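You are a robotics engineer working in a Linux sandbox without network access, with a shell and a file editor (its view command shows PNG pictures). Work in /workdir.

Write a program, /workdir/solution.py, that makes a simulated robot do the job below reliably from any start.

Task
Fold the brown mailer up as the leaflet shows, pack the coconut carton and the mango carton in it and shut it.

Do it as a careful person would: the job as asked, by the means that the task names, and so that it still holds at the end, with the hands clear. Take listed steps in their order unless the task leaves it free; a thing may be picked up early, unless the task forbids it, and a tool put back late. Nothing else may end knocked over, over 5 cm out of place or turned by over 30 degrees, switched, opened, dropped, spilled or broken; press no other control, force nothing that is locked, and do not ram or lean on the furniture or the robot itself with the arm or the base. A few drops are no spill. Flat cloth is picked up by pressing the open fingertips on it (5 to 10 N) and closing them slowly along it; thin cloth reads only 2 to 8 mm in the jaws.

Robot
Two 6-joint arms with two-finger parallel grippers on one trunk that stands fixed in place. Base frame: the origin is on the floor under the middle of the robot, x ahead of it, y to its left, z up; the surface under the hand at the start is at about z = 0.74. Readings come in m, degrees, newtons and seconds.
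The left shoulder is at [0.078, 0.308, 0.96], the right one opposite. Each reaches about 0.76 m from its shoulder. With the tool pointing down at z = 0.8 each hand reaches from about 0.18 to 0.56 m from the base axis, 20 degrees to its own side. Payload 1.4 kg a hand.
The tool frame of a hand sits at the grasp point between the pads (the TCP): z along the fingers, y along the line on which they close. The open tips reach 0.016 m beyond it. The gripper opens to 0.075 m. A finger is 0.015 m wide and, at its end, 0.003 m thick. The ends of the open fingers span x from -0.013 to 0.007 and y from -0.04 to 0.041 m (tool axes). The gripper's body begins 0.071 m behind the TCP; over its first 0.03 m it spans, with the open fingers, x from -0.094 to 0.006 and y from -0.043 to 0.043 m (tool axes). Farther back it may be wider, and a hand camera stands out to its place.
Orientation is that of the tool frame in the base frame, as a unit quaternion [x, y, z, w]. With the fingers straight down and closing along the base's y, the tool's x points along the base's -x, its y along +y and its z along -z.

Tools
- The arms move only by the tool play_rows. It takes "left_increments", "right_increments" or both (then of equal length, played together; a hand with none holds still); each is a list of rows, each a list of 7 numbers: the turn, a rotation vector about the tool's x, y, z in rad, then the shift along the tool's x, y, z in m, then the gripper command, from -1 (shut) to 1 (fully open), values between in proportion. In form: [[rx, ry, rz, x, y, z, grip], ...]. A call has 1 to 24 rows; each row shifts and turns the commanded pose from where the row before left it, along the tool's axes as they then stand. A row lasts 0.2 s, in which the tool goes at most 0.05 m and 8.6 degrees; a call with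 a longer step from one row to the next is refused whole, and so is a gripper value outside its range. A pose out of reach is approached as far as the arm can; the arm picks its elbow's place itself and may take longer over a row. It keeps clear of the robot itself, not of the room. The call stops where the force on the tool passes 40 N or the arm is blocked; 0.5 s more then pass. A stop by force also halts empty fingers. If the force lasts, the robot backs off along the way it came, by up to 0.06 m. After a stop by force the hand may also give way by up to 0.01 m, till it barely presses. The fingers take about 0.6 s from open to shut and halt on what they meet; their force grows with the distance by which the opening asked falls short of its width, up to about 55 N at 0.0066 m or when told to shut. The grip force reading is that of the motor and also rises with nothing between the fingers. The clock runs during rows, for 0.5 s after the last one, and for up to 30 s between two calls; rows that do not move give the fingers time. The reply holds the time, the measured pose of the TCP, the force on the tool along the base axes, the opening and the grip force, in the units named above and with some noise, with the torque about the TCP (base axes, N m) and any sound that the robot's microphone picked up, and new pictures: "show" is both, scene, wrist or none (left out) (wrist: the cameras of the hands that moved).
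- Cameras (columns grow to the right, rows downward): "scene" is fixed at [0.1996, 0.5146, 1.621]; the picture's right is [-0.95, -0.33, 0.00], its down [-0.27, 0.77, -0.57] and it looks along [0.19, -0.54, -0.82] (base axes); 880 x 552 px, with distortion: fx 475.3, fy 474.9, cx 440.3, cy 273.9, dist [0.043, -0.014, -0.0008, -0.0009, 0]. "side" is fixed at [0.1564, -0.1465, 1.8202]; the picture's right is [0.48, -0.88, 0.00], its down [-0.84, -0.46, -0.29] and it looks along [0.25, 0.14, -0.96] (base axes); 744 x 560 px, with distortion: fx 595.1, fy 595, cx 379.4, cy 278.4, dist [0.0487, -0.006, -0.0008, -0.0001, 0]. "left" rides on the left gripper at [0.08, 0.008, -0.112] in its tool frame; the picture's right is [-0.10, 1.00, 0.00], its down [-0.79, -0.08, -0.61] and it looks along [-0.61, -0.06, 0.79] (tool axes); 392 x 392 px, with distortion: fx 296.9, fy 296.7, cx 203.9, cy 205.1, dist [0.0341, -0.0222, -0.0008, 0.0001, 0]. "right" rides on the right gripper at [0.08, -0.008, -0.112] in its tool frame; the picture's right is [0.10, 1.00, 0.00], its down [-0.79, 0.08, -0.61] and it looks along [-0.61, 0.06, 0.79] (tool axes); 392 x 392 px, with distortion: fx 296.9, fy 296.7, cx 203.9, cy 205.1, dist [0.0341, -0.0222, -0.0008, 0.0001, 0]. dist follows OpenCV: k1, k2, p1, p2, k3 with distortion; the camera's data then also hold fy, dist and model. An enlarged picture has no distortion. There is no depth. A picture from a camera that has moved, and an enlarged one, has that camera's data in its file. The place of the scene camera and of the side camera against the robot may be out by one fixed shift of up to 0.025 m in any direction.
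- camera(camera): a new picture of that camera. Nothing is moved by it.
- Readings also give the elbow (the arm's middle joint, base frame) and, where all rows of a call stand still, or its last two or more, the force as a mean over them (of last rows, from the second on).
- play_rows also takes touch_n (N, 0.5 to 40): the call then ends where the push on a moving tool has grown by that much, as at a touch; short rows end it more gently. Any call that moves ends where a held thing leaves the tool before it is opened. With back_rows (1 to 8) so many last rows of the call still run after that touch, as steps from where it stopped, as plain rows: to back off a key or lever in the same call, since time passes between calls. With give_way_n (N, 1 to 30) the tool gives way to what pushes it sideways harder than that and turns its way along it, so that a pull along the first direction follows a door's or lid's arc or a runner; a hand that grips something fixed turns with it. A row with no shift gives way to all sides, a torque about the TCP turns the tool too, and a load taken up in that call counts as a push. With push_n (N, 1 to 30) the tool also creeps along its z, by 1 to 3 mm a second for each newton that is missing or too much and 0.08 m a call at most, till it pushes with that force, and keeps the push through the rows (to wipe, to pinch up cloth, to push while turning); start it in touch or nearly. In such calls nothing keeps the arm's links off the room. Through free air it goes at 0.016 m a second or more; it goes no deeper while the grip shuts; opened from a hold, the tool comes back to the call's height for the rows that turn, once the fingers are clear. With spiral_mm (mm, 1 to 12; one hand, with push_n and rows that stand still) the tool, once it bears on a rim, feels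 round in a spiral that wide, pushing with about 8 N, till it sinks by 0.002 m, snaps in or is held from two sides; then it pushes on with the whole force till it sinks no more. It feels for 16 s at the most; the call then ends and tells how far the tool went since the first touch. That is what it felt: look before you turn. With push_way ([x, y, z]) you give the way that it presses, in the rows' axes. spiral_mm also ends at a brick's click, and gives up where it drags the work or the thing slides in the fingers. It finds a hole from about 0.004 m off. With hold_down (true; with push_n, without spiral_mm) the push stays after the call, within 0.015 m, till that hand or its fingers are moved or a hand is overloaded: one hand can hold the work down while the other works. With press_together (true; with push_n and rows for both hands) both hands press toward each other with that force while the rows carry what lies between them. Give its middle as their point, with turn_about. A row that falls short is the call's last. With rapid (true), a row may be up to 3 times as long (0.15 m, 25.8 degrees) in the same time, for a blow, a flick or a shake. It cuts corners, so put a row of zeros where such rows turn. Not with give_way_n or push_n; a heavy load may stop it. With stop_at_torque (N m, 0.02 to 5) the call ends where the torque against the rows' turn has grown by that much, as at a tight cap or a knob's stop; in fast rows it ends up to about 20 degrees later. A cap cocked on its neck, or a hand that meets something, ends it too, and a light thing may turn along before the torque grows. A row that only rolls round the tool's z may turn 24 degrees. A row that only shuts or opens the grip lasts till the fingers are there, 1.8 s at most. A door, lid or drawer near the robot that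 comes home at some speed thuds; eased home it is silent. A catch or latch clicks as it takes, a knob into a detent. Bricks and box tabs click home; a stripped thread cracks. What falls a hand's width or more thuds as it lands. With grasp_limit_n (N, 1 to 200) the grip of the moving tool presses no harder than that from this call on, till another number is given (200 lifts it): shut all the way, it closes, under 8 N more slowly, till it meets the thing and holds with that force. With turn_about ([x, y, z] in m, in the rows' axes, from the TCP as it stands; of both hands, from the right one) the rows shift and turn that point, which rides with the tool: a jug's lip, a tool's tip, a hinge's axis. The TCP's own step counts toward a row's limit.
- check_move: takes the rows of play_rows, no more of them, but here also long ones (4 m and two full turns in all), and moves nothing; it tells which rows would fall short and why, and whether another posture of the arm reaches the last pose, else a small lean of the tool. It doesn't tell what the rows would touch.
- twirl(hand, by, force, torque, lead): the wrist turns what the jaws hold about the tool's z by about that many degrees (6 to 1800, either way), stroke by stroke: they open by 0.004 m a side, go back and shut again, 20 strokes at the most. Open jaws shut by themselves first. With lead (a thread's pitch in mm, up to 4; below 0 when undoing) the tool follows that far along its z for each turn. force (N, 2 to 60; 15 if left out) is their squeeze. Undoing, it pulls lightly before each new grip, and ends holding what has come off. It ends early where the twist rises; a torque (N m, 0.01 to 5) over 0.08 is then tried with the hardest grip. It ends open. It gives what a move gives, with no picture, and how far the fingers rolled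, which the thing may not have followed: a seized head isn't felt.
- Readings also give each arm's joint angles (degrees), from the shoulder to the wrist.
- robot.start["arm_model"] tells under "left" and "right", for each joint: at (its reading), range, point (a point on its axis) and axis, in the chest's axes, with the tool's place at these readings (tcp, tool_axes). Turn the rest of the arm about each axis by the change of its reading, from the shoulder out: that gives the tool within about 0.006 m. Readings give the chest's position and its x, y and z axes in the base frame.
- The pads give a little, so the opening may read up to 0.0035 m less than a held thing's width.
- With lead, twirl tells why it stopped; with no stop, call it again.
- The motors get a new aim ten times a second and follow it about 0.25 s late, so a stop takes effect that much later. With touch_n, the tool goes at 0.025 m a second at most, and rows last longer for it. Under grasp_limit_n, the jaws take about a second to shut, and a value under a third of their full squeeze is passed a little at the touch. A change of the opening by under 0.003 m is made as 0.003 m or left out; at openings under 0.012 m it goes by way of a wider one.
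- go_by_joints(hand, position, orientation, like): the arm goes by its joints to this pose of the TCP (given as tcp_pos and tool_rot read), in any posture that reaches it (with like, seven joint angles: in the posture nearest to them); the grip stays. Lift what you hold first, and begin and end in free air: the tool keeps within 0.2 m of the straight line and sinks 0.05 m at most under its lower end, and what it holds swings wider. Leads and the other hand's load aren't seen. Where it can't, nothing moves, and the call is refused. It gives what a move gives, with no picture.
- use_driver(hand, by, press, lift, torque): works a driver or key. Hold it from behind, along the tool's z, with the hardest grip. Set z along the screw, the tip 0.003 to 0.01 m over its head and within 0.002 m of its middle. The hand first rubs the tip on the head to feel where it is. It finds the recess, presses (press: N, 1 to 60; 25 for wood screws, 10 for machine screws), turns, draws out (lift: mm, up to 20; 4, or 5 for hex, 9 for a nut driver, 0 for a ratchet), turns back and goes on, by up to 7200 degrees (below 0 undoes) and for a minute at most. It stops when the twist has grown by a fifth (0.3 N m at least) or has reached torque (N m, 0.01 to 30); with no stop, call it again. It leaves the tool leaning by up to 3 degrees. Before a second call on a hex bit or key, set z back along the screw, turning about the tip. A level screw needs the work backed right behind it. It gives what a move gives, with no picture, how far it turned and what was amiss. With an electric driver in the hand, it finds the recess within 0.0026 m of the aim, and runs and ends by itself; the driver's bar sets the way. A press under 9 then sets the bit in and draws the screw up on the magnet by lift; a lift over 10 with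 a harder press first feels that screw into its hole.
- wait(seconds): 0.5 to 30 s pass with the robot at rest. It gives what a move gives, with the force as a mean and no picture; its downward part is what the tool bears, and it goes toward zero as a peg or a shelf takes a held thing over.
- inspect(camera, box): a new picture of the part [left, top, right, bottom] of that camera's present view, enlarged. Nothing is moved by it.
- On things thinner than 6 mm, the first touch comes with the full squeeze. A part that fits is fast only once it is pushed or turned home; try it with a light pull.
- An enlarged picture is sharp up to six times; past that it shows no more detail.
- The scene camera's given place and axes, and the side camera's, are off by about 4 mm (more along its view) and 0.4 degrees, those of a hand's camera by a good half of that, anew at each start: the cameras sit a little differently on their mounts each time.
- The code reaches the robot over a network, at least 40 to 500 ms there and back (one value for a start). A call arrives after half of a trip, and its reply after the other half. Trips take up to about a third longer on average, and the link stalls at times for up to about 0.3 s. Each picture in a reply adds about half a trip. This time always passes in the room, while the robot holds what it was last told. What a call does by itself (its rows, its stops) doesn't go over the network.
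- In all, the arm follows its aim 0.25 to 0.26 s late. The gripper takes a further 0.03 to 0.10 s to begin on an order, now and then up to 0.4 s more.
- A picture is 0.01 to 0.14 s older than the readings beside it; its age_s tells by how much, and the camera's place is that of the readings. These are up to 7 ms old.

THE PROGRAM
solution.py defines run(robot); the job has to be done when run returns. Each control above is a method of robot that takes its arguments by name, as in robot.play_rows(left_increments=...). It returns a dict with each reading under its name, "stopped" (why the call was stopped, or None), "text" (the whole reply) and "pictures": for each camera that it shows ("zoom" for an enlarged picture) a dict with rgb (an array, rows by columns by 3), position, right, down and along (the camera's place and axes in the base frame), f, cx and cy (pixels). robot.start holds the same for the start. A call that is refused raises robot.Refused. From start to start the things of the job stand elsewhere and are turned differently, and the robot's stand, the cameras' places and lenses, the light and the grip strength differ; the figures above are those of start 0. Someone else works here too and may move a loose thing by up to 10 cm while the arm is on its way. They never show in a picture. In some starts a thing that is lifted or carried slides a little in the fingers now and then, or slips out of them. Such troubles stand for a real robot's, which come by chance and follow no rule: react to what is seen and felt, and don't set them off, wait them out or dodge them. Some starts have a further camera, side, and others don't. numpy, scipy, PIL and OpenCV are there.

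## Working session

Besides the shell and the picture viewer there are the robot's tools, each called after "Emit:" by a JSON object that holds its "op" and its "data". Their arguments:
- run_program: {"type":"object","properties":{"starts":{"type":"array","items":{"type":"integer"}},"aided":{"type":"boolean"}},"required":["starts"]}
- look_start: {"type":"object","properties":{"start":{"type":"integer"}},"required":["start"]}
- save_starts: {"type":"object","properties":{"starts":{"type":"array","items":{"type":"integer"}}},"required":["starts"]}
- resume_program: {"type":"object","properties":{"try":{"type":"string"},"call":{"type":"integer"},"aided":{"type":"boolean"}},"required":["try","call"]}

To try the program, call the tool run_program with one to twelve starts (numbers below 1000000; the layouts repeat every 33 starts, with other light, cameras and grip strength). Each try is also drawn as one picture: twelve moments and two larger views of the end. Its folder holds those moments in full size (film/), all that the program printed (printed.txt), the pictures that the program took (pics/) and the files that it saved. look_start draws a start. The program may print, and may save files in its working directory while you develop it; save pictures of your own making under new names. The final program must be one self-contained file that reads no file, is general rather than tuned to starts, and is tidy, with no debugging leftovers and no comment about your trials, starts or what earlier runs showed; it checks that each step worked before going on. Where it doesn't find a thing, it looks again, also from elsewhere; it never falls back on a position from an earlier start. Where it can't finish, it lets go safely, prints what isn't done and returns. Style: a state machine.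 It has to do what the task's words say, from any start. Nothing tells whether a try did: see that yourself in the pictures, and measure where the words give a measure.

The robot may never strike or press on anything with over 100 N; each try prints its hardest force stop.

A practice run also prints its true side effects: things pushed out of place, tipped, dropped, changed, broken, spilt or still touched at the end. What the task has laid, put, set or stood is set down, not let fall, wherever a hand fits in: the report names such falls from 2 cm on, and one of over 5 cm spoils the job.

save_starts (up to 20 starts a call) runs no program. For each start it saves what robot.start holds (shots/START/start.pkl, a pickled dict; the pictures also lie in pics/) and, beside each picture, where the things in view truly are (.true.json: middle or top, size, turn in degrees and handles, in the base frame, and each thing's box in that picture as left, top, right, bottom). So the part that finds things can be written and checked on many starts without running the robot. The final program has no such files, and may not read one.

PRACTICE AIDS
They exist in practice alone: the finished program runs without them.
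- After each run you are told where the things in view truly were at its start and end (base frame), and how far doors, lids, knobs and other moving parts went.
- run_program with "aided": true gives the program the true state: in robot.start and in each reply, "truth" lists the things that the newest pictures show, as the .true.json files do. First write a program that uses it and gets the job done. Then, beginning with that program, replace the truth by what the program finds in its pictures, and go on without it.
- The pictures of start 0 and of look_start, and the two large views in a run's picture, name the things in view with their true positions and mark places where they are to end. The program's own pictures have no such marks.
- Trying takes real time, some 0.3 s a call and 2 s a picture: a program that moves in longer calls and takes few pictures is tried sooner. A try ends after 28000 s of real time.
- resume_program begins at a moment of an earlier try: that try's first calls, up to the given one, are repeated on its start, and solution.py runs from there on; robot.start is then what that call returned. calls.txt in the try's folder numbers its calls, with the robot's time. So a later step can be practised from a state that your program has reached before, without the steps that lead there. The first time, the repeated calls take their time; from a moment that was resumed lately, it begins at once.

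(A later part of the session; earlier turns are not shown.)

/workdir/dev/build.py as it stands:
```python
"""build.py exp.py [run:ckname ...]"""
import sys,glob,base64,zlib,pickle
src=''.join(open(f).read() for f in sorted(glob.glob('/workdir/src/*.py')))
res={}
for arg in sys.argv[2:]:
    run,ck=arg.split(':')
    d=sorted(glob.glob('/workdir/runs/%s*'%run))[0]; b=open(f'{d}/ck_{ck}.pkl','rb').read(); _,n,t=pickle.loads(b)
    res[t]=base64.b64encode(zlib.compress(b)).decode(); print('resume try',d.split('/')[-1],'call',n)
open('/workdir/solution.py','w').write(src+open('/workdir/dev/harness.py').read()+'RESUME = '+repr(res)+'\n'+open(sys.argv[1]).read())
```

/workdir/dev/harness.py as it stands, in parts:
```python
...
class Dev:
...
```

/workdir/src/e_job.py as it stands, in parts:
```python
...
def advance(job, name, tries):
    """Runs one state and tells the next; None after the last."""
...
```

Emit:
{"op": "run_program", "data": {"starts": [848933,217582,770435,159494,254823,228290,377840,267755,842456,584090,216878,882933]}}

```text
start 848933: the program ran to its end; ended at 1513 s after 718 calls; force stops 0; side effects: none; picture: runs/114_start848933/film.png
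truly, at the start (base frame, m): brown mailer middle [0.417, -0.148, 0.741], turned -76.0 degrees; coconut carton middle [0.386, 0.182, 0.75], turned 148.0 degrees; brown mailer inside top [0.421, -0.147, 0.743], turned -76.0 degrees; mango carton middle [0.521, -0.411, 0.75], turned -142.0 degrees; brown mailer left front ear middle [0.305, -0.057, 0.741], turned to -0.0 degrees (shut 90.0, open 0.0); brown mailer left inner wall middle [0.371, 0.041, 0.741], turned to 0.0 degrees (shut 90.0, open 0.0); brown mailer left wall top middle [0.379, 0.007, 0.741], turned to 0.0 degrees (shut 90.0, open 0.0); brown mailer left outer wall middle [0.387, -0.026, 0.741], turned to -0.0 degrees (shut 90.0, open 0.0); brown mailer front wall middle [0.332, -0.169, 0.741], turned to 0.0 degrees (shut 90.0, open 0.0); brown mailer left back ear middle [0.474, -0.016, 0.741], turned to 0.0 degrees (shut 90.0, open 0.0); brown mailer back wall middle [0.503, -0.127, 0.741], turned to -0.0 degrees (shut 90.0, open 0.0); brown mailer left lid wing middle [0.562, -0.004, 0.741], turned to 0.0 degrees (shut 90.0, open 0.0); brown mailer right front ear middle [0.36, -0.28, 0.741], turned to -0.0 degrees (shut 90.0, open 0.0); brown mailer right inner wall middle [0.463, -0.336, 0.741], turned to 0.0 degrees (shut 90.0, open 0.0); brown mailer right outer wall middle [0.447, -0.269, 0.741], turned to -0.0 degrees (shut 90.0, open 0.0); brown mailer lid middle [0.586, -0.106, 0.741], turned to -0.0 degrees (shut 90.0, open 0.0)
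truly, at the end (base frame, m): brown mailer middle [0.404, 0.001, 0.741], turned -86.0 degrees; coconut carton middle [0.396, 0.003, 0.753], turned 92.0 degrees; brown mailer inside top [0.407, 0.002, 0.743], turned -86.0 degrees; mango carton middle [0.396, -0.001, 0.774], turned 97.0 degrees
truly, parts that move: brown mailer left front ear turns from 90 (shut) to 0 (open) degrees: -0 at the start, -44.7 to 153 on the way, 89.5 at the end; brown mailer left inner wall turns from 90 (shut) to 0 (open) degrees: 0 at the start, 0 to 109 on the way, 88.8 at the end; brown mailer left wall top turns from 90 (shut) to 0 (open) degrees: 0 at the start, -0.1 to 97.9 on the way, 90.6 at the end; brown mailer left outer wall turns from 90 (shut) to 0 (open) degrees: -0 at the start, -0 to 90.4 on the way, 89.6 at the end; brown mailer front wall turns from 90 (shut) to 0 (open) degrees: 0 at the start, 0 to 151 on the way, 89.2 at the end; brown mailer left back ear turns from 90 (shut) to 0 (open) degrees: 0 at the start, 0 to 150.5 on the way, 89.5 at the end; brown mailer back wall turns from 90 (shut) to 0 (open) degrees: -0 at the start, -0 to 91.2 on the way, 91.1 at the end; brown mailer left lid wing turns from 90 (shut) to 0 (open) degrees: 0 at the start, 0 to 156 on the way, 91.2 at the end
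pack the mango carton: the mango carton isn't in the hand

start 217582: the program ran to its end; ended at 1464 s after 740 calls; force stops 1, the hardest at 40 N; side effects: none; picture: runs/114_start217582/film.png
truly, at the start (base frame, m): brown mailer middle [0.358, 0.045, 0.741], turned -161.0 degrees; coconut carton middle [0.395, 0.316, 0.75], turned -37.0 degrees; brown mailer inside top [0.359, 0.042, 0.743], turned -161.0 degrees; mango carton middle [0.389, -0.369, 0.75], turned 75.0 degrees; brown mailer right lid wing middle [0.314, -0.154, 0.741], turned to 0.0 degrees (shut 90.0, open 0.0); brown mailer right back ear middle [0.277, -0.074, 0.741], turned to 0.0 degrees (shut 90.0, open 0.0); brown mailer lid middle [0.414, -0.12, 0.741], turned to -0.0 degrees (shut 90.0, open 0.0); brown mailer back wall middle [0.386, -0.038, 0.741], turned to -0.0 degrees (shut 90.0, open 0.0); brown mailer tuck flap middle [0.441, -0.198, 0.741], turned to -0.0 degrees (shut 90.0, open 0.0); brown mailer right outer wall middle [0.239, 0.005, 0.741], turned to -0.0 degrees (shut 90.0, open 0.0); brown mailer right wall top middle [0.206, -0.006, 0.741], turned to -0.0 degrees (shut 90.0, open 0.0); brown mailer right inner wall middle [0.174, -0.017, 0.741], turned to -0.0 degrees (shut 90.0, open 0.0); brown mailer left lid wing middle [0.514, -0.086, 0.741], turned to 0.0 degrees (shut 90.0, open 0.0); brown mailer left back ear middle [0.494, 0.0, 0.741], turned to 0.0 degrees (shut 90.0, open 0.0); brown mailer right front ear middle [0.221, 0.09, 0.741], turned to -0.0 degrees (shut 90.0, open 0.0); brown mailer front wall middle [0.33, 0.128, 0.741], turned to 0.0 degrees (shut 90.0, open 0.0)
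truly, at the end (base frame, m): brown mailer middle [0.41, 0.001, 0.741], turned -68.0 degrees; coconut carton middle [0.461, 0.382, 0.75], turned 1.0 degrees; brown mailer inside top [0.414, 0.003, 0.743], turned -68.0 degrees; mango carton middle [0.384, -0.369, 0.75], turned 76.0 degrees
truly, parts that move: brown mailer right lid wing turns from 90 (shut) to 0 (open) degrees: 0 at the start, -3.5 to 0 on the way, -1.3 at the end; brown mailer right back ear turns from 90 (shut) to 0 (open) degrees: 0 at the start, 0 to 150.6 on the way, 88.7 at the end; brown mailer lid turns from 90 (shut) to 0 (open) degrees: -0 at the start, -1.5 to -0 on the way, 0 at the end; brown mailer back wall turns from 90 (shut) to 0 (open) degrees: -0 at the start, -0 to 90.4 on the way, 43.5 at the end; brown mailer tuck flap turns from 90 (shut) to 0 (open) degrees: -0 at the start, -0 to -0 on the way, 0 at the end; brown mailer right outer wall turns from 90 (shut) to 0 (open) degrees: -0 at the start, -0 to 90.4 on the way, 12.7 at the end; brown mailer right wall top turns from 90 (shut) to 0 (open) degrees: -0 at the start, -4.6 to 20.5 on the way, 6.3 at the end; brown mailer right inner wall turns from 90 (shut) to 0 (open) degrees: -0 at the start, -0 to 154.2 on the way, 85.5 at the end
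roll in the right side: stopped in row 2 (right hand): the force on the tool passed its limit at 40 N 
roll in the right side: the tabs won't go into their slots
roll in the right side: the tabs won't go into their slots
Not done: roll in the right side, bend the left side, roll in the left side, pack the coconut carton, pack the mango carton, fold the left wing, fold the right wing, fold the tuck flap, lower the lid, press the lid home, step back

start 770435: the program ran to its end; ended at 1424 s after 708 calls; force stops 0; side effects: none; picture: runs/114_start770435/film.png
truly, at the start (base frame, m): brown mailer middle [0.5, 0.099, 0.741], turned -138.0 degrees; coconut carton middle [0.509, 0.397, 0.75], turned -109.0 degrees; brown mailer inside top [0.503, 0.096, 0.743], turned -138.0 degrees; mango carton middle [0.509, -0.285, 0.75], turned 100.0 degrees; brown mailer right inner wall middle [0.356, -0.031, 0.741], turned to 0.0 degrees (shut 90.0, open 0.0); brown mailer right wall top middle [0.382, -0.008, 0.741], turned to 0.0 degrees (shut 90.0, open 0.0); brown mailer right outer wall middle [0.408, 0.015, 0.741], turned to -0.0 degrees (shut 90.0, open 0.0); brown mailer right back ear middle [0.473, -0.042, 0.741], turned to 0.0 degrees (shut 90.0, open 0.0); brown mailer right front ear middle [0.357, 0.086, 0.741], turned to -0.0 degrees (shut 90.0, open 0.0); brown mailer right lid wing middle [0.539, -0.101, 0.741], turned to 0.0 degrees (shut 90.0, open 0.0); brown mailer back wall middle [0.559, 0.033, 0.741], turned to -0.0 degrees (shut 90.0, open 0.0); brown mailer front wall middle [0.442, 0.164, 0.741], turned to 0.0 degrees (shut 90.0, open 0.0); brown mailer lid middle [0.617, -0.031, 0.741], turned to -0.0 degrees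 (shut 90.0, open 0.0); brown mailer tuck flap middle [0.672, -0.092, 0.741], turned to -0.0 degrees (shut 90.0, open 0.0); brown mailer left back ear middle [0.644, 0.111, 0.741], turned to 0.0 degrees (shut 90.0, open 0.0); brown mailer left outer wall middle [0.593, 0.183, 0.741], turned to -0.0 degrees (shut 90.0, open 0.0)
truly, at the end (base frame, m): brown mailer middle [0.384, -0.006, 0.741], turned -90.0 degrees; coconut carton middle [0.378, -0.007, 0.753], turned 88.0 degrees; brown mailer inside top [0.388, -0.006, 0.743], turned -90.0 degrees; mango carton middle [0.38, -0.007, 0.774], turned -87.0 degrees
truly, parts that move: brown mailer right inner wall turns from 90 (shut) to 0 (open) degrees: 0 at the start, 0 to 107.9 on the way, 88.8 at the end; brown mailer right wall top turns from 90 (shut) to 0 (open) degrees: 0 at the start, -0.1 to 97.6 on the way, 90.6 at the end; brown mailer right outer wall turns from 90 (shut) to 0 (open) degrees: -0 at the start, -0 to 90.4 on the way, 89.6 at the end; brown mailer right back ear turns from 90 (shut) to 0 (open) degrees: 0 at the start, 0 to 151.3 on the way, 89.5 at the end; brown mailer right front ear turns from 90 (shut) to 0 (open) degrees: -0 at the start, -66.9 to 151.7 on the way, 89.5 at the end; brown mailer right lid wing turns from 90 (shut) to 0 (open) degrees: 0 at the start, 0 to 156.1 on the way, 92.2 at the end; brown mailer back wall turns from 90 (shut) to 0 (open) degrees: -0 at the start, -0 to 91.2 on the way, 91 at the end; brown mailer front wall turns from 90 (shut) to 0 (open) degrees: 0 at the start, 0 to 157.5 on the way, 89.3 at the end

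start 159494: the program ran to its end; ended at 1348 s after 698 calls; force stops 0; side effects: none; picture: runs/114_start159494/film.png
truly, at the start (base frame, m): brown mailer middle [0.437, 0.008, 0.741], turned -115.0 degrees; coconut carton middle [0.349, 0.301, 0.75], turned -11.0 degrees; brown mailer inside top [0.44, 0.006, 0.743], turned -115.0 degrees; mango carton middle [0.415, -0.29, 0.75], turned -163.0 degrees; brown mailer left front ear middle [0.405, 0.148, 0.741], turned to -0.0 degrees (shut 90.0, open 0.0); brown mailer front wall middle [0.357, 0.044, 0.741], turned to 0.0 degrees (shut 90.0, open 0.0); brown mailer left outer wall middle [0.488, 0.121, 0.741], turned to -0.0 degrees (shut 90.0, open 0.0); brown mailer left wall top middle [0.503, 0.153, 0.741], turned to 0.0 degrees (shut 90.0, open 0.0); brown mailer right front ear middle [0.31, -0.061, 0.741], turned to -0.0 degrees (shut 90.0, open 0.0); brown mailer left inner wall middle [0.517, 0.184, 0.741], turned to 0.0 degrees (shut 90.0, open 0.0); brown mailer right outer wall middle [0.385, -0.106, 0.741], turned to -0.0 degrees (shut 90.0, open 0.0); brown mailer left back ear middle [0.563, 0.076, 0.741], turned to 0.0 degrees (shut 90.0, open 0.0); brown mailer back wall middle [0.517, -0.029, 0.741], turned to -0.0 degrees (shut 90.0, open 0.0); brown mailer right wall top middle [0.37, -0.138, 0.741], turned to 0.0 degrees (shut 90.0, open 0.0); brown mailer right inner wall middle [0.356, -0.169, 0.741], turned to 0.0 degrees (shut 90.0, open 0.0); brown mailer right back ear middle [0.468, -0.133, 0.741], turned to 0.0 degrees (shut 90.0, open 0.0)
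truly, at the end (base frame, m): brown mailer middle [0.399, -0.005, 0.741], turned -88.0 degrees; coconut carton middle [0.392, -0.002, 0.753], turned -91.0 degrees; brown mailer inside top [0.403, -0.005, 0.743], turned -88.0 degrees; mango carton middle [0.392, -0.003, 0.774], turned -85.0 degrees
truly, parts that move: brown mailer left front ear turns from 90 (shut) to 0 (open) degrees: -0 at the start, -50.2 to 151.7 on the way, 89.5 at the end; brown mailer front wall turns from 90 (shut) to 0 (open) degrees: 0 at the start, 0 to 152.5 on the way, 89.3 at the end; brown mailer left outer wall turns from 90 (shut) to 0 (open) degrees: -0 at the start, -0 to 90.4 on the way, 89.6 at the end; brown mailer left wall top turns from 90 (shut) to 0 (open) degrees: 0 at the start, -0.1 to 98.1 on the way, 89.9 at the end; brown mailer right front ear turns from 90 (shut) to 0 (open) degrees: -0 at the start, -50.2 to 152.6 on the way, 89.5 at the end; brown mailer left inner wall turns from 90 (shut) to 0 (open) degrees: 0 at the start, 0 to 109.8 on the way, 89.4 at the end; brown mailer right outer wall turns from 90 (shut) to 0 (open) degrees: -0 at the start, -0 to 90.4 on the way, 89.6 at the end; brown mailer left back ear turns from 90 (shut) to 0 (open) degrees: 0 at the start, 0 to 150.6 on the way, 89.5 at the end

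start 254823: the program ran to its end; ended at 1626 s after 736 calls; force stops 0; side effects: none; picture: runs/114_start254823/film.png
truly, at the start (base frame, m): brown mailer middle [0.491, 0.062, 0.741], turned 98.0 degrees; coconut carton middle [0.545, 0.341, 0.75], turned -139.0 degrees; brown mailer inside top [0.487, 0.062, 0.743], turned 98.0 degrees; mango carton middle [0.483, -0.339, 0.75], turned -59.0 degrees; brown mailer right inner wall middle [0.462, 0.254, 0.741], turned to 0.0 degrees (shut 90.0, open 0.0); brown mailer right wall top middle [0.467, 0.22, 0.741], turned to 0.0 degrees (shut 90.0, open 0.0); brown mailer right lid wing middle [0.302, 0.141, 0.741], turned to 0.0 degrees (shut 90.0, open 0.0); brown mailer right back ear middle [0.388, 0.163, 0.741], turned to 0.0 degrees (shut 90.0, open 0.0); brown mailer right outer wall middle [0.472, 0.186, 0.741], turned to -0.0 degrees (shut 90.0, open 0.0)
truly, at the end (base frame, m): brown mailer middle [0.39, -0.008, 0.741], turned -89.0 degrees; coconut carton middle [0.383, -0.005, 0.753], turned 89.0 degrees; brown mailer inside top [0.394, -0.008, 0.743], turned -89.0 degrees; mango carton middle [0.384, -0.008, 0.774], turned 94.0 degrees
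truly, parts that move: brown mailer right inner wall turns from 90 (shut) to 0 (open) degrees: 0 at the start, 0 to 109.6 on the way, 89.5 at the end; brown mailer right wall top turns from 90 (shut) to 0 (open) degrees: 0 at the start, -0.1 to 98.5 on the way, 89.8 at the end; brown mailer right lid wing turns from 90 (shut) to 0 (open) degrees: 0 at the start, 0 to 158.4 on the way, 93.8 at the end; brown mailer right back ear turns from 90 (shut) to 0 (open) degrees: 0 at the start, 0 to 148.6 on the way, 89.5 at the end; brown mailer right outer wall turns from 90 (shut) to 0 (open) degrees: -0 at the start, -0 to 90.4 on the way, 89.6 at the end; brown mailer right front ear turns from 90 (shut) to 0 (open) degrees: -0 at the start, -49.7 to 154.3 on the way, 89.5 at the end; brown mailer back wall turns from 90 (shut) to 0 (open) degrees: -0 at the start, -0 to 91.2 on the way, 91 at the end; brown mailer front wall turns from 90 (shut) to 0 (open) degrees: 0 at the start, 0 to 152.3 on the way, 89.3 at the end

start 228290: the program ran to its end; ended at 1834 s after 766 calls; force stops 0; side effects: none; picture: runs/114_start228290/film.png
truly, at the start (base frame, m): brown mailer middle [0.543, 0.105, 0.741], turned 43.0 degrees; coconut carton middle [0.61, 0.518, 0.75], turned 11.0 degrees; brown mailer inside top [0.541, 0.108, 0.743], turned 43.0 degrees; mango carton middle [0.597, -0.094, 0.75], turned -158.0 degrees; brown mailer tuck flap middle [0.369, 0.295, 0.741], turned to -0.0 degrees (shut 90.0, open 0.0); brown mailer lid middle [0.425, 0.234, 0.741], turned to -0.0 degrees (shut 90.0, open 0.0); brown mailer right lid wing middle [0.502, 0.305, 0.741], turned to 0.0 degrees (shut 90.0, open 0.0); brown mailer left lid wing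 middle [0.348, 0.163, 0.741], turned to 0.0 degrees (shut 90.0, open 0.0)
truly, at the end (base frame, m): brown mailer middle [0.394, -0.005, 0.741], turned -87.0 degrees; coconut carton middle [0.39, -0.005, 0.753], turned -88.0 degrees; brown mailer inside top [0.398, -0.005, 0.743], turned -87.0 degrees; mango carton middle [0.387, -0.002, 0.774], turned -85.0 degrees
truly, parts that move: brown mailer tuck flap turns from 90 (shut) to 0 (open) degrees: -0 at the start, -0.5 to 121 on the way, 90.3 at the end; brown mailer lid turns from 90 (shut) to 0 (open) degrees: -0 at the start, -18.5 to 89.4 on the way, 89.3 at the end; brown mailer right lid wing turns from 90 (shut) to 0 (open) degrees: 0 at the start, 0 to 159.6 on the way, 93.3 at the end; brown mailer left lid wing turns from 90 (shut) to 0 (open) degrees: 0 at the start, 0 to 159.3 on the way, 94.4 at the end; brown mailer back wall turns from 90 (shut) to 0 (open) degrees: -0 at the start, -0 to 91.2 on the way, 91 at the end; brown mailer right back ear turns from 90 (shut) to 0 (open) degrees: 0 at the start, 0 to 150.6 on the way, 89.5 at the end; brown mailer left back ear turns from 90 (shut) to 0 (open) degrees: 0 at the start, 0 to 149.9 on the way, 89.5 at the end; brown mailer right outer wall turns from 90 (shut) to 0 (open) degrees: -0 at the start, -0 to 90.4 on the way, 89.6 at the end
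pack the mango carton: the mango carton isn't in the hand

start 377840: the program ran to its end; ended at 1372 s after 693 calls; force stops 0; side effects: none; picture: runs/114_start377840/film.png
truly, at the start (base frame, m): brown mailer middle [0.399, -0.023, 0.741], turned -154.0 degrees; coconut carton middle [0.286, 0.298, 0.75], turned -48.0 degrees; brown mailer inside top [0.401, -0.027, 0.743], turned -154.0 degrees; mango carton middle [0.293, -0.361, 0.75], turned -118.0 degrees; brown mailer right back ear middle [0.334, -0.152, 0.741], turned to 0.0 degrees (shut 90.0, open 0.0); brown mailer right outer wall middle [0.287, -0.078, 0.741], turned to -0.0 degrees (shut 90.0, open 0.0); brown mailer right wall top middle [0.256, -0.093, 0.741], turned to -0.0 degrees (shut 90.0, open 0.0); brown mailer right inner wall middle [0.225, -0.108, 0.741], turned to 0.0 degrees (shut 90.0, open 0.0); brown mailer right lid wing middle [0.381, -0.227, 0.741], turned to 0.0 degrees (shut 90.0, open 0.0); brown mailer back wall middle [0.438, -0.103, 0.741], turned to -0.0 degrees (shut 90.0, open 0.0); brown mailer right front ear middle [0.258, 0.004, 0.741], turned to -0.0 degrees (shut 90.0, open 0.0); brown mailer front wall middle [0.361, 0.055, 0.741], turned to 0.0 degrees (shut 90.0, open 0.0); brown mailer lid middle [0.476, -0.18, 0.741], turned to -0.0 degrees (shut 90.0, open 0.0); brown mailer left front ear middle [0.465, 0.105, 0.741], turned to -0.0 degrees (shut 90.0, open 0.0); brown mailer tuck flap middle [0.512, -0.255, 0.741], turned to -0.0 degrees (shut 90.0, open 0.0); brown mailer left back ear middle [0.541, -0.051, 0.741], turned to 0.0 degrees (shut 90.0, open 0.0)
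truly, at the end (base frame, m): brown mailer middle [0.384, 0.006, 0.741], turned -87.0 degrees; coconut carton middle [0.38, 0.007, 0.753], turned -88.0 degrees; brown mailer inside top [0.388, 0.006, 0.743], turned -87.0 degrees; mango carton middle [0.38, 0.01, 0.774], turned -85.0 degrees
truly, parts that move: brown mailer right back ear turns from 90 (shut) to 0 (open) degrees: 0 at the start, 0 to 150.6 on the way, 89.5 at the end; brown mailer right outer wall turns from 90 (shut) to 0 (open) degrees: -0 at the start, -0 to 90.4 on the way, 89.6 at the end; brown mailer right wall top turns from 90 (shut) to 0 (open) degrees: -0 at the start, -0.1 to 98.2 on the way, 89.6 at the end; brown mailer right inner wall turns from 90 (shut) to 0 (open) degrees: 0 at the start, 0 to 109.3 on the way, 89.8 at the end; brown mailer right lid wing turns from 90 (shut) to 0 (open) degrees: 0 at the start, 0 to 157.5 on the way, 92.5 at the end; brown mailer back wall turns from 90 (shut) to 0 (open) degrees: -0 at the start, -0 to 91.2 on the way, 91 at the end; brown mailer right front ear turns from 90 (shut) to 0 (open) degrees: -0 at the start, -43.5 to 155.2 on the way, 89.5 at the end; brown mailer front wall turns from 90 (shut) to 0 (open) degrees: 0 at the start, -0.1 to 150.6 on the way, 89.3 at the end

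start 267755: the program ran to its end; ended at 1380 s after 673 calls; force stops 0; side effects: none; picture: runs/114_start267755/film.png
truly, at the start (base frame, m): brown mailer middle [0.353, -0.034, 0.741], turned -70.0 degrees; coconut carton middle [0.593, 0.159, 0.75], turned 150.0 degrees; brown mailer inside top [0.356, -0.032, 0.743], turned -70.0 degrees; mango carton middle [0.605, -0.284, 0.75], turned 143.0 degrees; brown mailer right front ear middle [0.311, -0.171, 0.741], turned to -0.0 degrees (shut 90.0, open 0.0); brown mailer right inner wall middle [0.419, -0.216, 0.741], turned to 0.0 degrees (shut 90.0, open 0.0); brown mailer left inner wall middle [0.286, 0.149, 0.741], turned to 0.0 degrees (shut 90.0, open 0.0); brown mailer right wall top middle [0.408, -0.184, 0.741], turned to 0.0 degrees (shut 90.0, open 0.0); brown mailer left wall top middle [0.298, 0.116, 0.741], turned to 0.0 degrees (shut 90.0, open 0.0); brown mailer right outer wall middle [0.396, -0.151, 0.741], turned to -0.0 degrees (shut 90.0, open 0.0); brown mailer left lid wing middle [0.48, 0.125, 0.741], turned to 0.0 degrees (shut 90.0, open 0.0); brown mailer left back ear middle [0.394, 0.104, 0.741], turned to 0.0 degrees (shut 90.0, open 0.0)
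truly, at the end (base frame, m): brown mailer middle [0.39, 0.0, 0.741], turned -88.0 degrees; coconut carton middle [0.384, 0.002, 0.753], turned 89.0 degrees; brown mailer inside top [0.394, 0.0, 0.743], turned -88.0 degrees; mango carton middle [0.387, 0.003, 0.774], turned -87.0 degrees
truly, parts that move: brown mailer right front ear turns from 90 (shut) to 0 (open) degrees: -0 at the start, -50.5 to 154.9 on the way, 89.5 at the end; brown mailer right inner wall turns from 90 (shut) to 0 (open) degrees: 0 at the start, 0 to 100.4 on the way, 89 at the end; brown mailer left inner wall turns from 90 (shut) to 0 (open) degrees: 0 at the start, 0 to 109.5 on the way, 88.8 at the end; brown mailer right wall top turns from 90 (shut) to 0 (open) degrees: 0 at the start, -0.1 to 99.3 on the way, 90.3 at the end; brown mailer left wall top turns from 90 (shut) to 0 (open) degrees: 0 at the start, -0.1 to 98.6 on the way, 90.6 at the end; brown mailer right outer wall turns from 90 (shut) to 0 (open) degrees: -0 at the start, -0 to 90.4 on the way, 89.6 at the end; brown mailer left lid wing turns from 90 (shut) to 0 (open) degrees: 0 at the start, 0 to 157.9 on the way, 92.8 at the end; brown mailer left back ear turns from 90 (shut) to 0 (open) degrees: 0 at the start, 0 to 150.2 on the way, 89.5 at the end

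start 842456: the program ran to its end; ended at 1361 s after 691 calls; force stops 0; side effects: none; picture: runs/114_start842456/film.png
truly, at the start (base frame, m): brown mailer middle [0.347, -0.007, 0.741], turned -97.0 degrees; coconut carton middle [0.411, 0.362, 0.75], turned -127.0 degrees; brown mailer inside top [0.351, -0.007, 0.743], turned -97.0 degrees; mango carton middle [0.432, -0.413, 0.75], turned 156.0 degrees; brown mailer left wall top middle [0.365, 0.152, 0.741], turned to 0.0 degrees (shut 90.0, open 0.0); brown mailer left inner wall middle [0.369, 0.186, 0.741], turned to 0.0 degrees (shut 90.0, open 0.0); brown mailer left outer wall middle [0.361, 0.117, 0.741], turned to -0.0 degrees (shut 90.0, open 0.0); brown mailer left front ear middle [0.274, 0.117, 0.741], turned to -0.0 degrees (shut 90.0, open 0.0); brown mailer left back ear middle [0.446, 0.097, 0.741], turned to 0.0 degrees (shut 90.0, open 0.0); brown mailer right wall top middle [0.329, -0.166, 0.741], turned to 0.0 degrees (shut 90.0, open 0.0); brown mailer right outer wall middle [0.333, -0.131, 0.741], turned to -0.0 degrees (shut 90.0, open 0.0); brown mailer right inner wall middle [0.325, -0.2, 0.741], turned to 0.0 degrees (shut 90.0, open 0.0); brown mailer right front ear middle [0.248, -0.111, 0.741], turned to -0.0 degrees (shut 90.0, open 0.0); brown mailer left lid wing middle [0.533, 0.078, 0.741], turned to 0.0 degrees (shut 90.0, open 0.0); brown mailer front wall middle [0.26, 0.003, 0.741], turned to 0.0 degrees (shut 90.0, open 0.0); brown mailer back wall middle [0.435, -0.017, 0.741], turned to -0.0 degrees (shut 90.0, open 0.0)
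truly, at the end (base frame, m): brown mailer middle [0.413, 0.006, 0.741], turned -86.0 degrees; coconut carton middle [0.408, 0.008, 0.753], turned 92.0 degrees; brown mailer inside top [0.417, 0.006, 0.743], turned -86.0 degrees; mango carton middle [0.403, 0.008, 0.774], turned -83.0 degrees
truly, parts that move: brown mailer left wall top turns from 90 (shut) to 0 (open) degrees: 0 at the start, -1.2 to 98.5 on the way, 90.2 at the end; brown mailer left inner wall turns from 90 (shut) to 0 (open) degrees: 0 at the start, 0 to 109.4 on the way, 89.1 at the end; brown mailer left outer wall turns from 90 (shut) to 0 (open) degrees: -0 at the start, -0.1 to 90.5 on the way, 89.6 at the end; brown mailer left front ear turns from 90 (shut) to 0 (open) degrees: -0 at the start, -46.5 to 152.4 on the way, 89.5 at the end; brown mailer left back ear turns from 90 (shut) to 0 (open) degrees: 0 at the start, 0 to 149.2 on the way, 89.5 at the end; brown mailer right wall top turns from 90 (shut) to 0 (open) degrees: 0 at the start, -0.1 to 98.6 on the way, 89 at the end; brown mailer right outer wall turns from 90 (shut) to 0 (open) degrees: -0 at the start, -0 to 90.4 on the way, 89.6 at the end; brown mailer right inner wall turns from 90 (shut) to 0 (open) degrees: 0 at the start, 0 to 110.3 on the way, 90.4 at the end

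start 584090: the program ran to its end; ended at 1606 s after 753 calls; force stops 1, the hardest at 40 N; side effects: none; picture: runs/114_start584090/film.png
truly, at the start (base frame, m): brown mailer middle [0.399, -0.023, 0.741], turned -154.0 degrees; coconut carton middle [0.286, 0.298, 0.75], turned -48.0 degrees; brown mailer inside top [0.401, -0.027, 0.743], turned -154.0 degrees; mango carton middle [0.293, -0.361, 0.75], turned -118.0 degrees; brown mailer front wall middle [0.361, 0.055, 0.741], turned to 0.0 degrees (shut 90.0, open 0.0); brown mailer right front ear middle [0.258, 0.004, 0.741], turned to -0.0 degrees (shut 90.0, open 0.0); brown mailer left front ear middle [0.465, 0.105, 0.741], turned to -0.0 degrees (shut 90.0, open 0.0); brown mailer right back ear middle [0.334, -0.152, 0.741], turned to 0.0 degrees (shut 90.0, open 0.0); brown mailer right wall top middle [0.256, -0.093, 0.741], turned to -0.0 degrees (shut 90.0, open 0.0); brown mailer right inner wall middle [0.225, -0.108, 0.741], turned to 0.0 degrees (shut 90.0, open 0.0); brown mailer right outer wall middle [0.287, -0.078, 0.741], turned to -0.0 degrees (shut 90.0, open 0.0); brown mailer right lid wing middle [0.381, -0.227, 0.741], turned to 0.0 degrees (shut 90.0, open 0.0); brown mailer left outer wall middle [0.512, 0.031, 0.741], turned to -0.0 degrees (shut 90.0, open 0.0); brown mailer back wall middle [0.438, -0.103, 0.741], turned to -0.0 degrees (shut 90.0, open 0.0); brown mailer left wall top middle [0.543, 0.047, 0.741], turned to 0.0 degrees (shut 90.0, open 0.0); brown mailer lid middle [0.476, -0.18, 0.741], turned to -0.0 degrees (shut 90.0, open 0.0)
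truly, at the end (base frame, m): brown mailer middle [0.401, 0.003, 0.741], turned -88.0 degrees; coconut carton middle [0.392, 0.005, 0.753], turned -92.0 degrees; brown mailer inside top [0.405, 0.003, 0.743], turned -88.0 degrees; mango carton middle [0.396, 0.003, 0.774], turned -87.0 degrees
truly, parts that move: brown mailer front wall turns from 90 (shut) to 0 (open) degrees: 0 at the start, 0 to 151.9 on the way, 89.3 at the end; brown mailer right front ear turns from 90 (shut) to 0 (open) degrees: -0 at the start, -47.9 to 152.8 on the way, 89.5 at the end; brown mailer left front ear turns from 90 (shut) to 0 (open) degrees: -0 at the start, -47.9 to 152.3 on the way, 89.5 at the end; brown mailer right back ear turns from 90 (shut) to 0 (open) degrees: 0 at the start, 0 to 150.4 on the way, 89.5 at the end; brown mailer right wall top turns from 90 (shut) to 0 (open) degrees: -0 at the start, -0.1 to 98.6 on the way, 86.9 at the end; brown mailer right inner wall turns from 90 (shut) to 0 (open) degrees: 0 at the start, 0 to 110.2 on the way, 92.4 at the end; brown mailer right outer wall turns from 90 (shut) to 0 (open) degrees: -0 at the start, -0 to 90.4 on the way, 89.6 at the end; brown mailer right lid wing turns from 90 (shut) to 0 (open) degrees: 0 at the start, 0 to 157.4 on the way, 93.1 at the end
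pack the coconut carton: the coconut carton is out of reach

start 216878: the program ran to its end; ended at 1558 s after 669 calls; force stops 0; side effects: none; picture: runs/114_start216878/film.png
truly, at the start (base frame, m): brown mailer middle [0.42, -0.023, 0.741], turned -24.0 degrees; coconut carton middle [0.627, 0.269, 0.75], turned 39.0 degrees; brown mailer inside top [0.422, -0.02, 0.743], turned -24.0 degrees; mango carton middle [0.465, -0.419, 0.75], turned 118.0 degrees; brown mailer left lid wing middle [0.395, 0.179, 0.741], turned to 0.0 degrees (shut 90.0, open 0.0); brown mailer tuck flap middle [0.525, 0.212, 0.741], turned to -0.0 degrees (shut 90.0, open 0.0); brown mailer left back ear middle [0.35, 0.103, 0.741], turned to 0.0 degrees (shut 90.0, open 0.0); brown mailer front wall middle [0.384, -0.103, 0.741], turned to 0.0 degrees (shut 90.0, open 0.0); brown mailer lid middle [0.491, 0.136, 0.741], turned to -0.0 degrees (shut 90.0, open 0.0)
truly, at the end (base frame, m): brown mailer middle [0.396, -0.004, 0.741], turned -91.0 degrees; coconut carton middle [0.39, 0.001, 0.753], turned -95.0 degrees; brown mailer inside top [0.4, -0.004, 0.743], turned -91.0 degrees; mango carton middle [0.391, -0.003, 0.774], turned -88.0 degrees
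truly, parts that move: brown mailer left lid wing turns from 90 (shut) to 0 (open) degrees: 0 at the start, 0 to 156.6 on the way, 92.7 at the end; brown mailer tuck flap turns from 90 (shut) to 0 (open) degrees: -0 at the start, -0.4 to 119.9 on the way, 90.6 at the end; brown mailer left back ear turns from 90 (shut) to 0 (open) degrees: 0 at the start, 0 to 150.1 on the way, 89.5 at the end; brown mailer front wall turns from 90 (shut) to 0 (open) degrees: 0 at the start, 0 to 151.6 on the way, 89.3 at the end; brown mailer lid turns from 90 (shut) to 0 (open) degrees: -0 at the start, -19.8 to 89.1 on the way, 89 at the end; brown mailer back wall turns from 90 (shut) to 0 (open) degrees: -0 at the start, -0 to 91.2 on the way, 91 at the end; brown mailer right lid wing turns from 90 (shut) to 0 (open) degrees: 0 at the start, 0 to 159.9 on the way, 93.5 at the end; brown mailer right back ear turns from 90 (shut) to 0 (open) degrees: 0 at the start, 0 to 151.4 on the way, 89.5 at the end

start 882933: the program ran to its end; ended at 1613 s after 721 calls; force stops 0; side effects: none; picture: runs/114_start882933/film.png
truly, at the start (base frame, m): brown mailer middle [0.315, -0.005, 0.741], turned -61.0 degrees; coconut carton middle [0.444, 0.351, 0.75], turned -17.0 degrees; brown mailer inside top [0.318, -0.003, 0.743], turned -61.0 degrees; mango carton middle [0.33, -0.445, 0.75], turned -62.0 degrees; brown mailer left back ear middle [0.336, 0.137, 0.741], turned to 0.0 degrees (shut 90.0, open 0.0); brown mailer left outer wall middle [0.255, 0.104, 0.741], turned to -0.0 degrees (shut 90.0, open 0.0); brown mailer back wall middle [0.392, 0.037, 0.741], turned to -0.0 degrees (shut 90.0, open 0.0); brown mailer left wall top middle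 [0.238, 0.135, 0.741], turned to 0.0 degrees (shut 90.0, open 0.0); brown mailer left lid wing middle [0.418, 0.171, 0.741], turned to 0.0 degrees (shut 90.0, open 0.0); brown mailer left inner wall middle [0.222, 0.165, 0.741], turned to 0.0 degrees (shut 90.0, open 0.0); brown mailer left front ear middle [0.184, 0.054, 0.741], turned to -0.0 degrees (shut 90.0, open 0.0); brown mailer lid middle [0.468, 0.078, 0.741], turned to -0.0 degrees (shut 90.0, open 0.0); brown mailer front wall middle [0.238, -0.047, 0.741], turned to 0.0 degrees (shut 90.0, open 0.0); brown mailer right back ear middle [0.446, -0.065, 0.741], turned to 0.0 degrees (shut 90.0, open 0.0); brown mailer right outer wall middle [0.374, -0.115, 0.741], turned to -0.0 degrees (shut 90.0, open 0.0); brown mailer right lid wing middle [0.519, -0.014, 0.741], turned to 0.0 degrees (shut 90.0, open 0.0)
truly, at the end (base frame, m): brown mailer middle [0.362, 0.006, 0.741], turned -88.0 degrees; coconut carton middle [0.357, 0.01, 0.753], turned -89.0 degrees; brown mailer inside top [0.366, 0.006, 0.743], turned -88.0 degrees; mango carton middle [0.361, 0.009, 0.774], turned 93.0 degrees
truly, parts that move: brown mailer left back ear turns from 90 (shut) to 0 (open) degrees: 0 at the start, 0 to 152.6 on the way, 89.5 at the end; brown mailer left outer wall turns from 90 (shut) to 0 (open) degrees: -0 at the start, -0 to 90.4 on the way, 89.6 at the end; brown mailer back wall turns from 90 (shut) to 0 (open) degrees: -0 at the start, -0 to 91.2 on the way, 91 at the end; brown mailer left wall top turns from 90 (shut) to 0 (open) degrees: 0 at the start, -0.1 to 98.2 on the way, 89.6 at the end; brown mailer left lid wing turns from 90 (shut) to 0 (open) degrees: 0 at the start, 0 to 159.7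 on the way, 94.4 at the end; brown mailer left inner wall turns from 90 (shut) to 0 (open) degrees: 0 at the start, 0 to 108.1 on the way, 89.7 at the end; brown mailer left front ear turns from 90 (shut) to 0 (open) degrees: -0 at the start, -45.9 to 152.3 on the way, 89.5 at the end; brown mailer lid turns from 90 (shut) to 0 (open) degrees: -0 at the start, -20.1 to 89.3 on the way, 89.2 at the end
```

```bash
cd /workdir && cmp solution.py /tmp/solution_114.py && cp -r src /tmp/src_114; python dev/ends.py 114; for f in runs/114_*/printed.txt; do [ -s $f ] && echo $f && cat $f | cut -c1-140; done; sed -n '/def roll_side/,/# ---- the cartons\|def lies_at_wall/p' src/e_job.py
```

```text
runs/114_start217582/printed.txt
roll in the right side: stopped in row 2 (right hand): the force on the tool passed its limit at 40 N 
roll in the right side: the tabs won't go into their slots
roll in the right side: the tabs won't go into their slots
Not done: roll in the right side, bend the left side, roll in the left side, pack the coconut carton, pack the mango carton, fold the left w
runs/114_start228290/printed.txt
pack the mango carton: the mango carton isn't in the hand
runs/114_start584090/printed.txt
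pack the coconut carton: the coconut carton is out of reach
runs/114_start848933/printed.txt
pack the mango carton: the mango carton isn't in the hand
    def roll_side(self, side):
        """One finger carries the inner wall over the ears and down; the other meets it outside the outer wall."""
        if side < 0:
            self.hold_side_wall(1)
        hand, _ = self.hands(side)
        now, clicks = min(self.angle("outer", side), 65), self.link.clicks

        def pose(outer, inner, load=0.0, drag=0.0):
            flap, angle = inner_wall(outer, inner / 2, ROLL_V), outer + inner
            # Pushed near its foot, the inner wall bends the wall's top first.
            reach = np.interp(angle, (105, 128, 165, 190), (45, 26, 26, 45))
            tip = flap.at(INNER, angle) + flap.at(reach - INNER, max(angle, 90), 3.5) - flap.point
            opening = np.interp(inner, (100, 125), (OPEN, SIDE_U + 3 - tip[0]))
            return hand.pose(tip, ROLL_AXES, opening, -RIGHT, load * 45 / reach * flap.along(angle + 90) - drag * UP)

        start = pose(now - 6, 16).moved(hand.vector(10 * RIGHT))
        hand.go([130, -30, 160], attitude(270, 30, 270), OPEN)
        hand.arrive([start.moved(60 * UP), start], 3.0)
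        way = [pose(outer, np.interp(outer, (now, now + 15, 88), (18, 35, 40)), 1.0) for outer in arc(now, 88)]
        way += [pose(90, inner, np.interp(inner, (40, 110, 130), (1.5, 2.5, 0)), np.interp(inner, (110, 130), (0, 2.5)))
                for inner in arc(46, 165)]
        self.angles |= {(name, side): angle for name, angle in SPRUNG.items()}
        self.angles["back", 0] = 45.0 if side > 0 else 89.5
        hand.arm.stroke(way, 9, 7, grasp_limit_n=25)
        self.seat_side(hand, clicks)
        self.holds[side] = "side wall"
        self.angles |= {(name, side): angle for name, angle in SQUARE.items()} | {("back", 0): 89.5, ("front", 0): 89.5}

    def bear_on_side(self, hand, force, opening, height=21.0):
        """Astride a side wall, presses its top with the root of the jaws."""
        pose = hand.pose([SIDE_U - RIM / 2, ROLL_V, height], ROLL_AXES, opening)
        with suppress(Blocked):
            hand.arm.follow([hand.arm.exerting(pose, -force * UP, JAW_ROOT)], step=6, rest=2)

    def press_side(self, hand, opening, clicks):
        """Presses a side wall's top ever harder till two more clicks have been heard; then opens under that load."""
        height = 19.0
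        for force in (0, 6, 12, 16, 16, 16, 16, 16):
            self.bear_on_side(hand, force, opening, height)
            if self.link.clicks >= clicks + 2 and hand.arm.force()[2] > 20:
                break
            height -= np.clip((26 - hand.arm.force()[2]) / 4.5, -3, 3)
        self.bear_on_side(hand, force, 14, height)

    def seat_side(self, hand, clicks):
        """Closes the jaws just so far that the tabs stand over their slots, since a squeezed wall doesn't slide."""
        for opening in SEAT_OPENINGS:
            self.bear_on_side(hand, 0, 17)
            hand.arm.grip(opening, 4, grasp_limit_n=200)
            self.press_side(hand, opening, clicks)
            if self.link.clicks >= clicks + 2:
                break
        if self.link.clicks == clicks:
            raise Failed("the tabs won't go into their slots")
        self.bear_on_side(hand, 8, 14, 14)
        hand.arm.grip(0, 3, grasp_limit_n=25)

    def side_stands(self, side):
        self.let_go(*((-1,) if side > 0 else (1, -1)))
        if side in self.holds:
            self.look(-side, {("back ear", -side): 80.0})
            return self.angle("outer", side) > 78
        self.look(side, {("outer", side): None, ("back", 0): None})
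        if self.angle("outer", side) > 78:
            self.angles |= {(name, side): angle for name, angle in SQUARE.items()} | {("back", 0): 89.5}
        return self.angle("outer", side) > 78

    # ---- the cartons
```

View /tmp/ends_114.png

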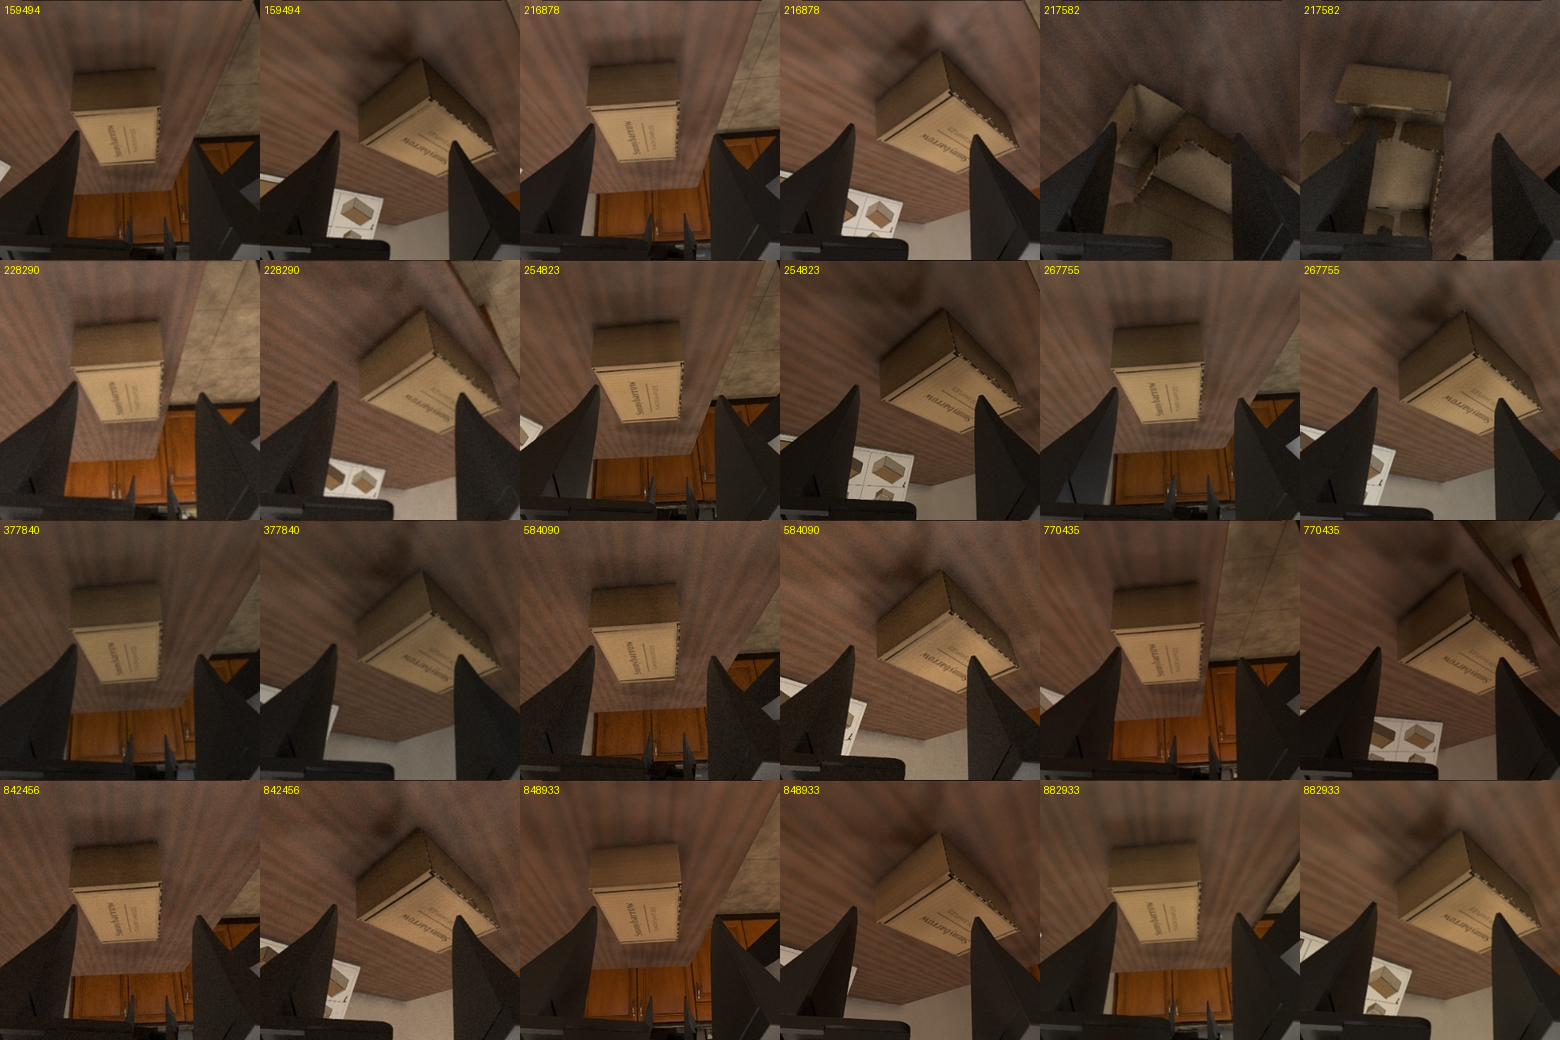

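```bash
cd /workdir && grep -v "play_rows$" runs/114_start217582/calls.txt | awk '$1>380' | head -50 | tr '\n' ';'; cat > /tmp/e24.py <<'EOF'
def experiment(job):
    Dev.stop = 'bend the left side'
    name, tries = job.dev_state, Counter(job.dev_tries)
    while name and tries['roll in the right side'] < 1:
        name = advance(job, name, tries)
EOF
python dev/build.py /tmp/e24.py
```

```text
392 844.0 s camera;394 847.3 s camera;404 868.7 s camera;406 872.0 s camera;425 907.1 s go_by_joints;430 916.1 s go_by_joints;432 918.9 s camera;434 922.3 s camera;441 937.0 s camera;443 940.4 s camera;458 969.7 s camera;460 973.0 s camera;471 995.5 s camera;473 998.9 s camera;561 1140.1 s camera;563 1143.5 s camera;571 1159.4 s camera;573 1162.7 s camera;588 1191.8 s camera;590 1195.1 s camera;598 1214.4 s camera;600 1217.7 s camera;689 1357.1 s camera;691 1360.4 s camera;698 1375.0 s camera;700 1378.3 s camera;716 1407.9 s camera;718 1411.2 s camera;726 1430.9 s camera;728 1434.2 s camera;
```

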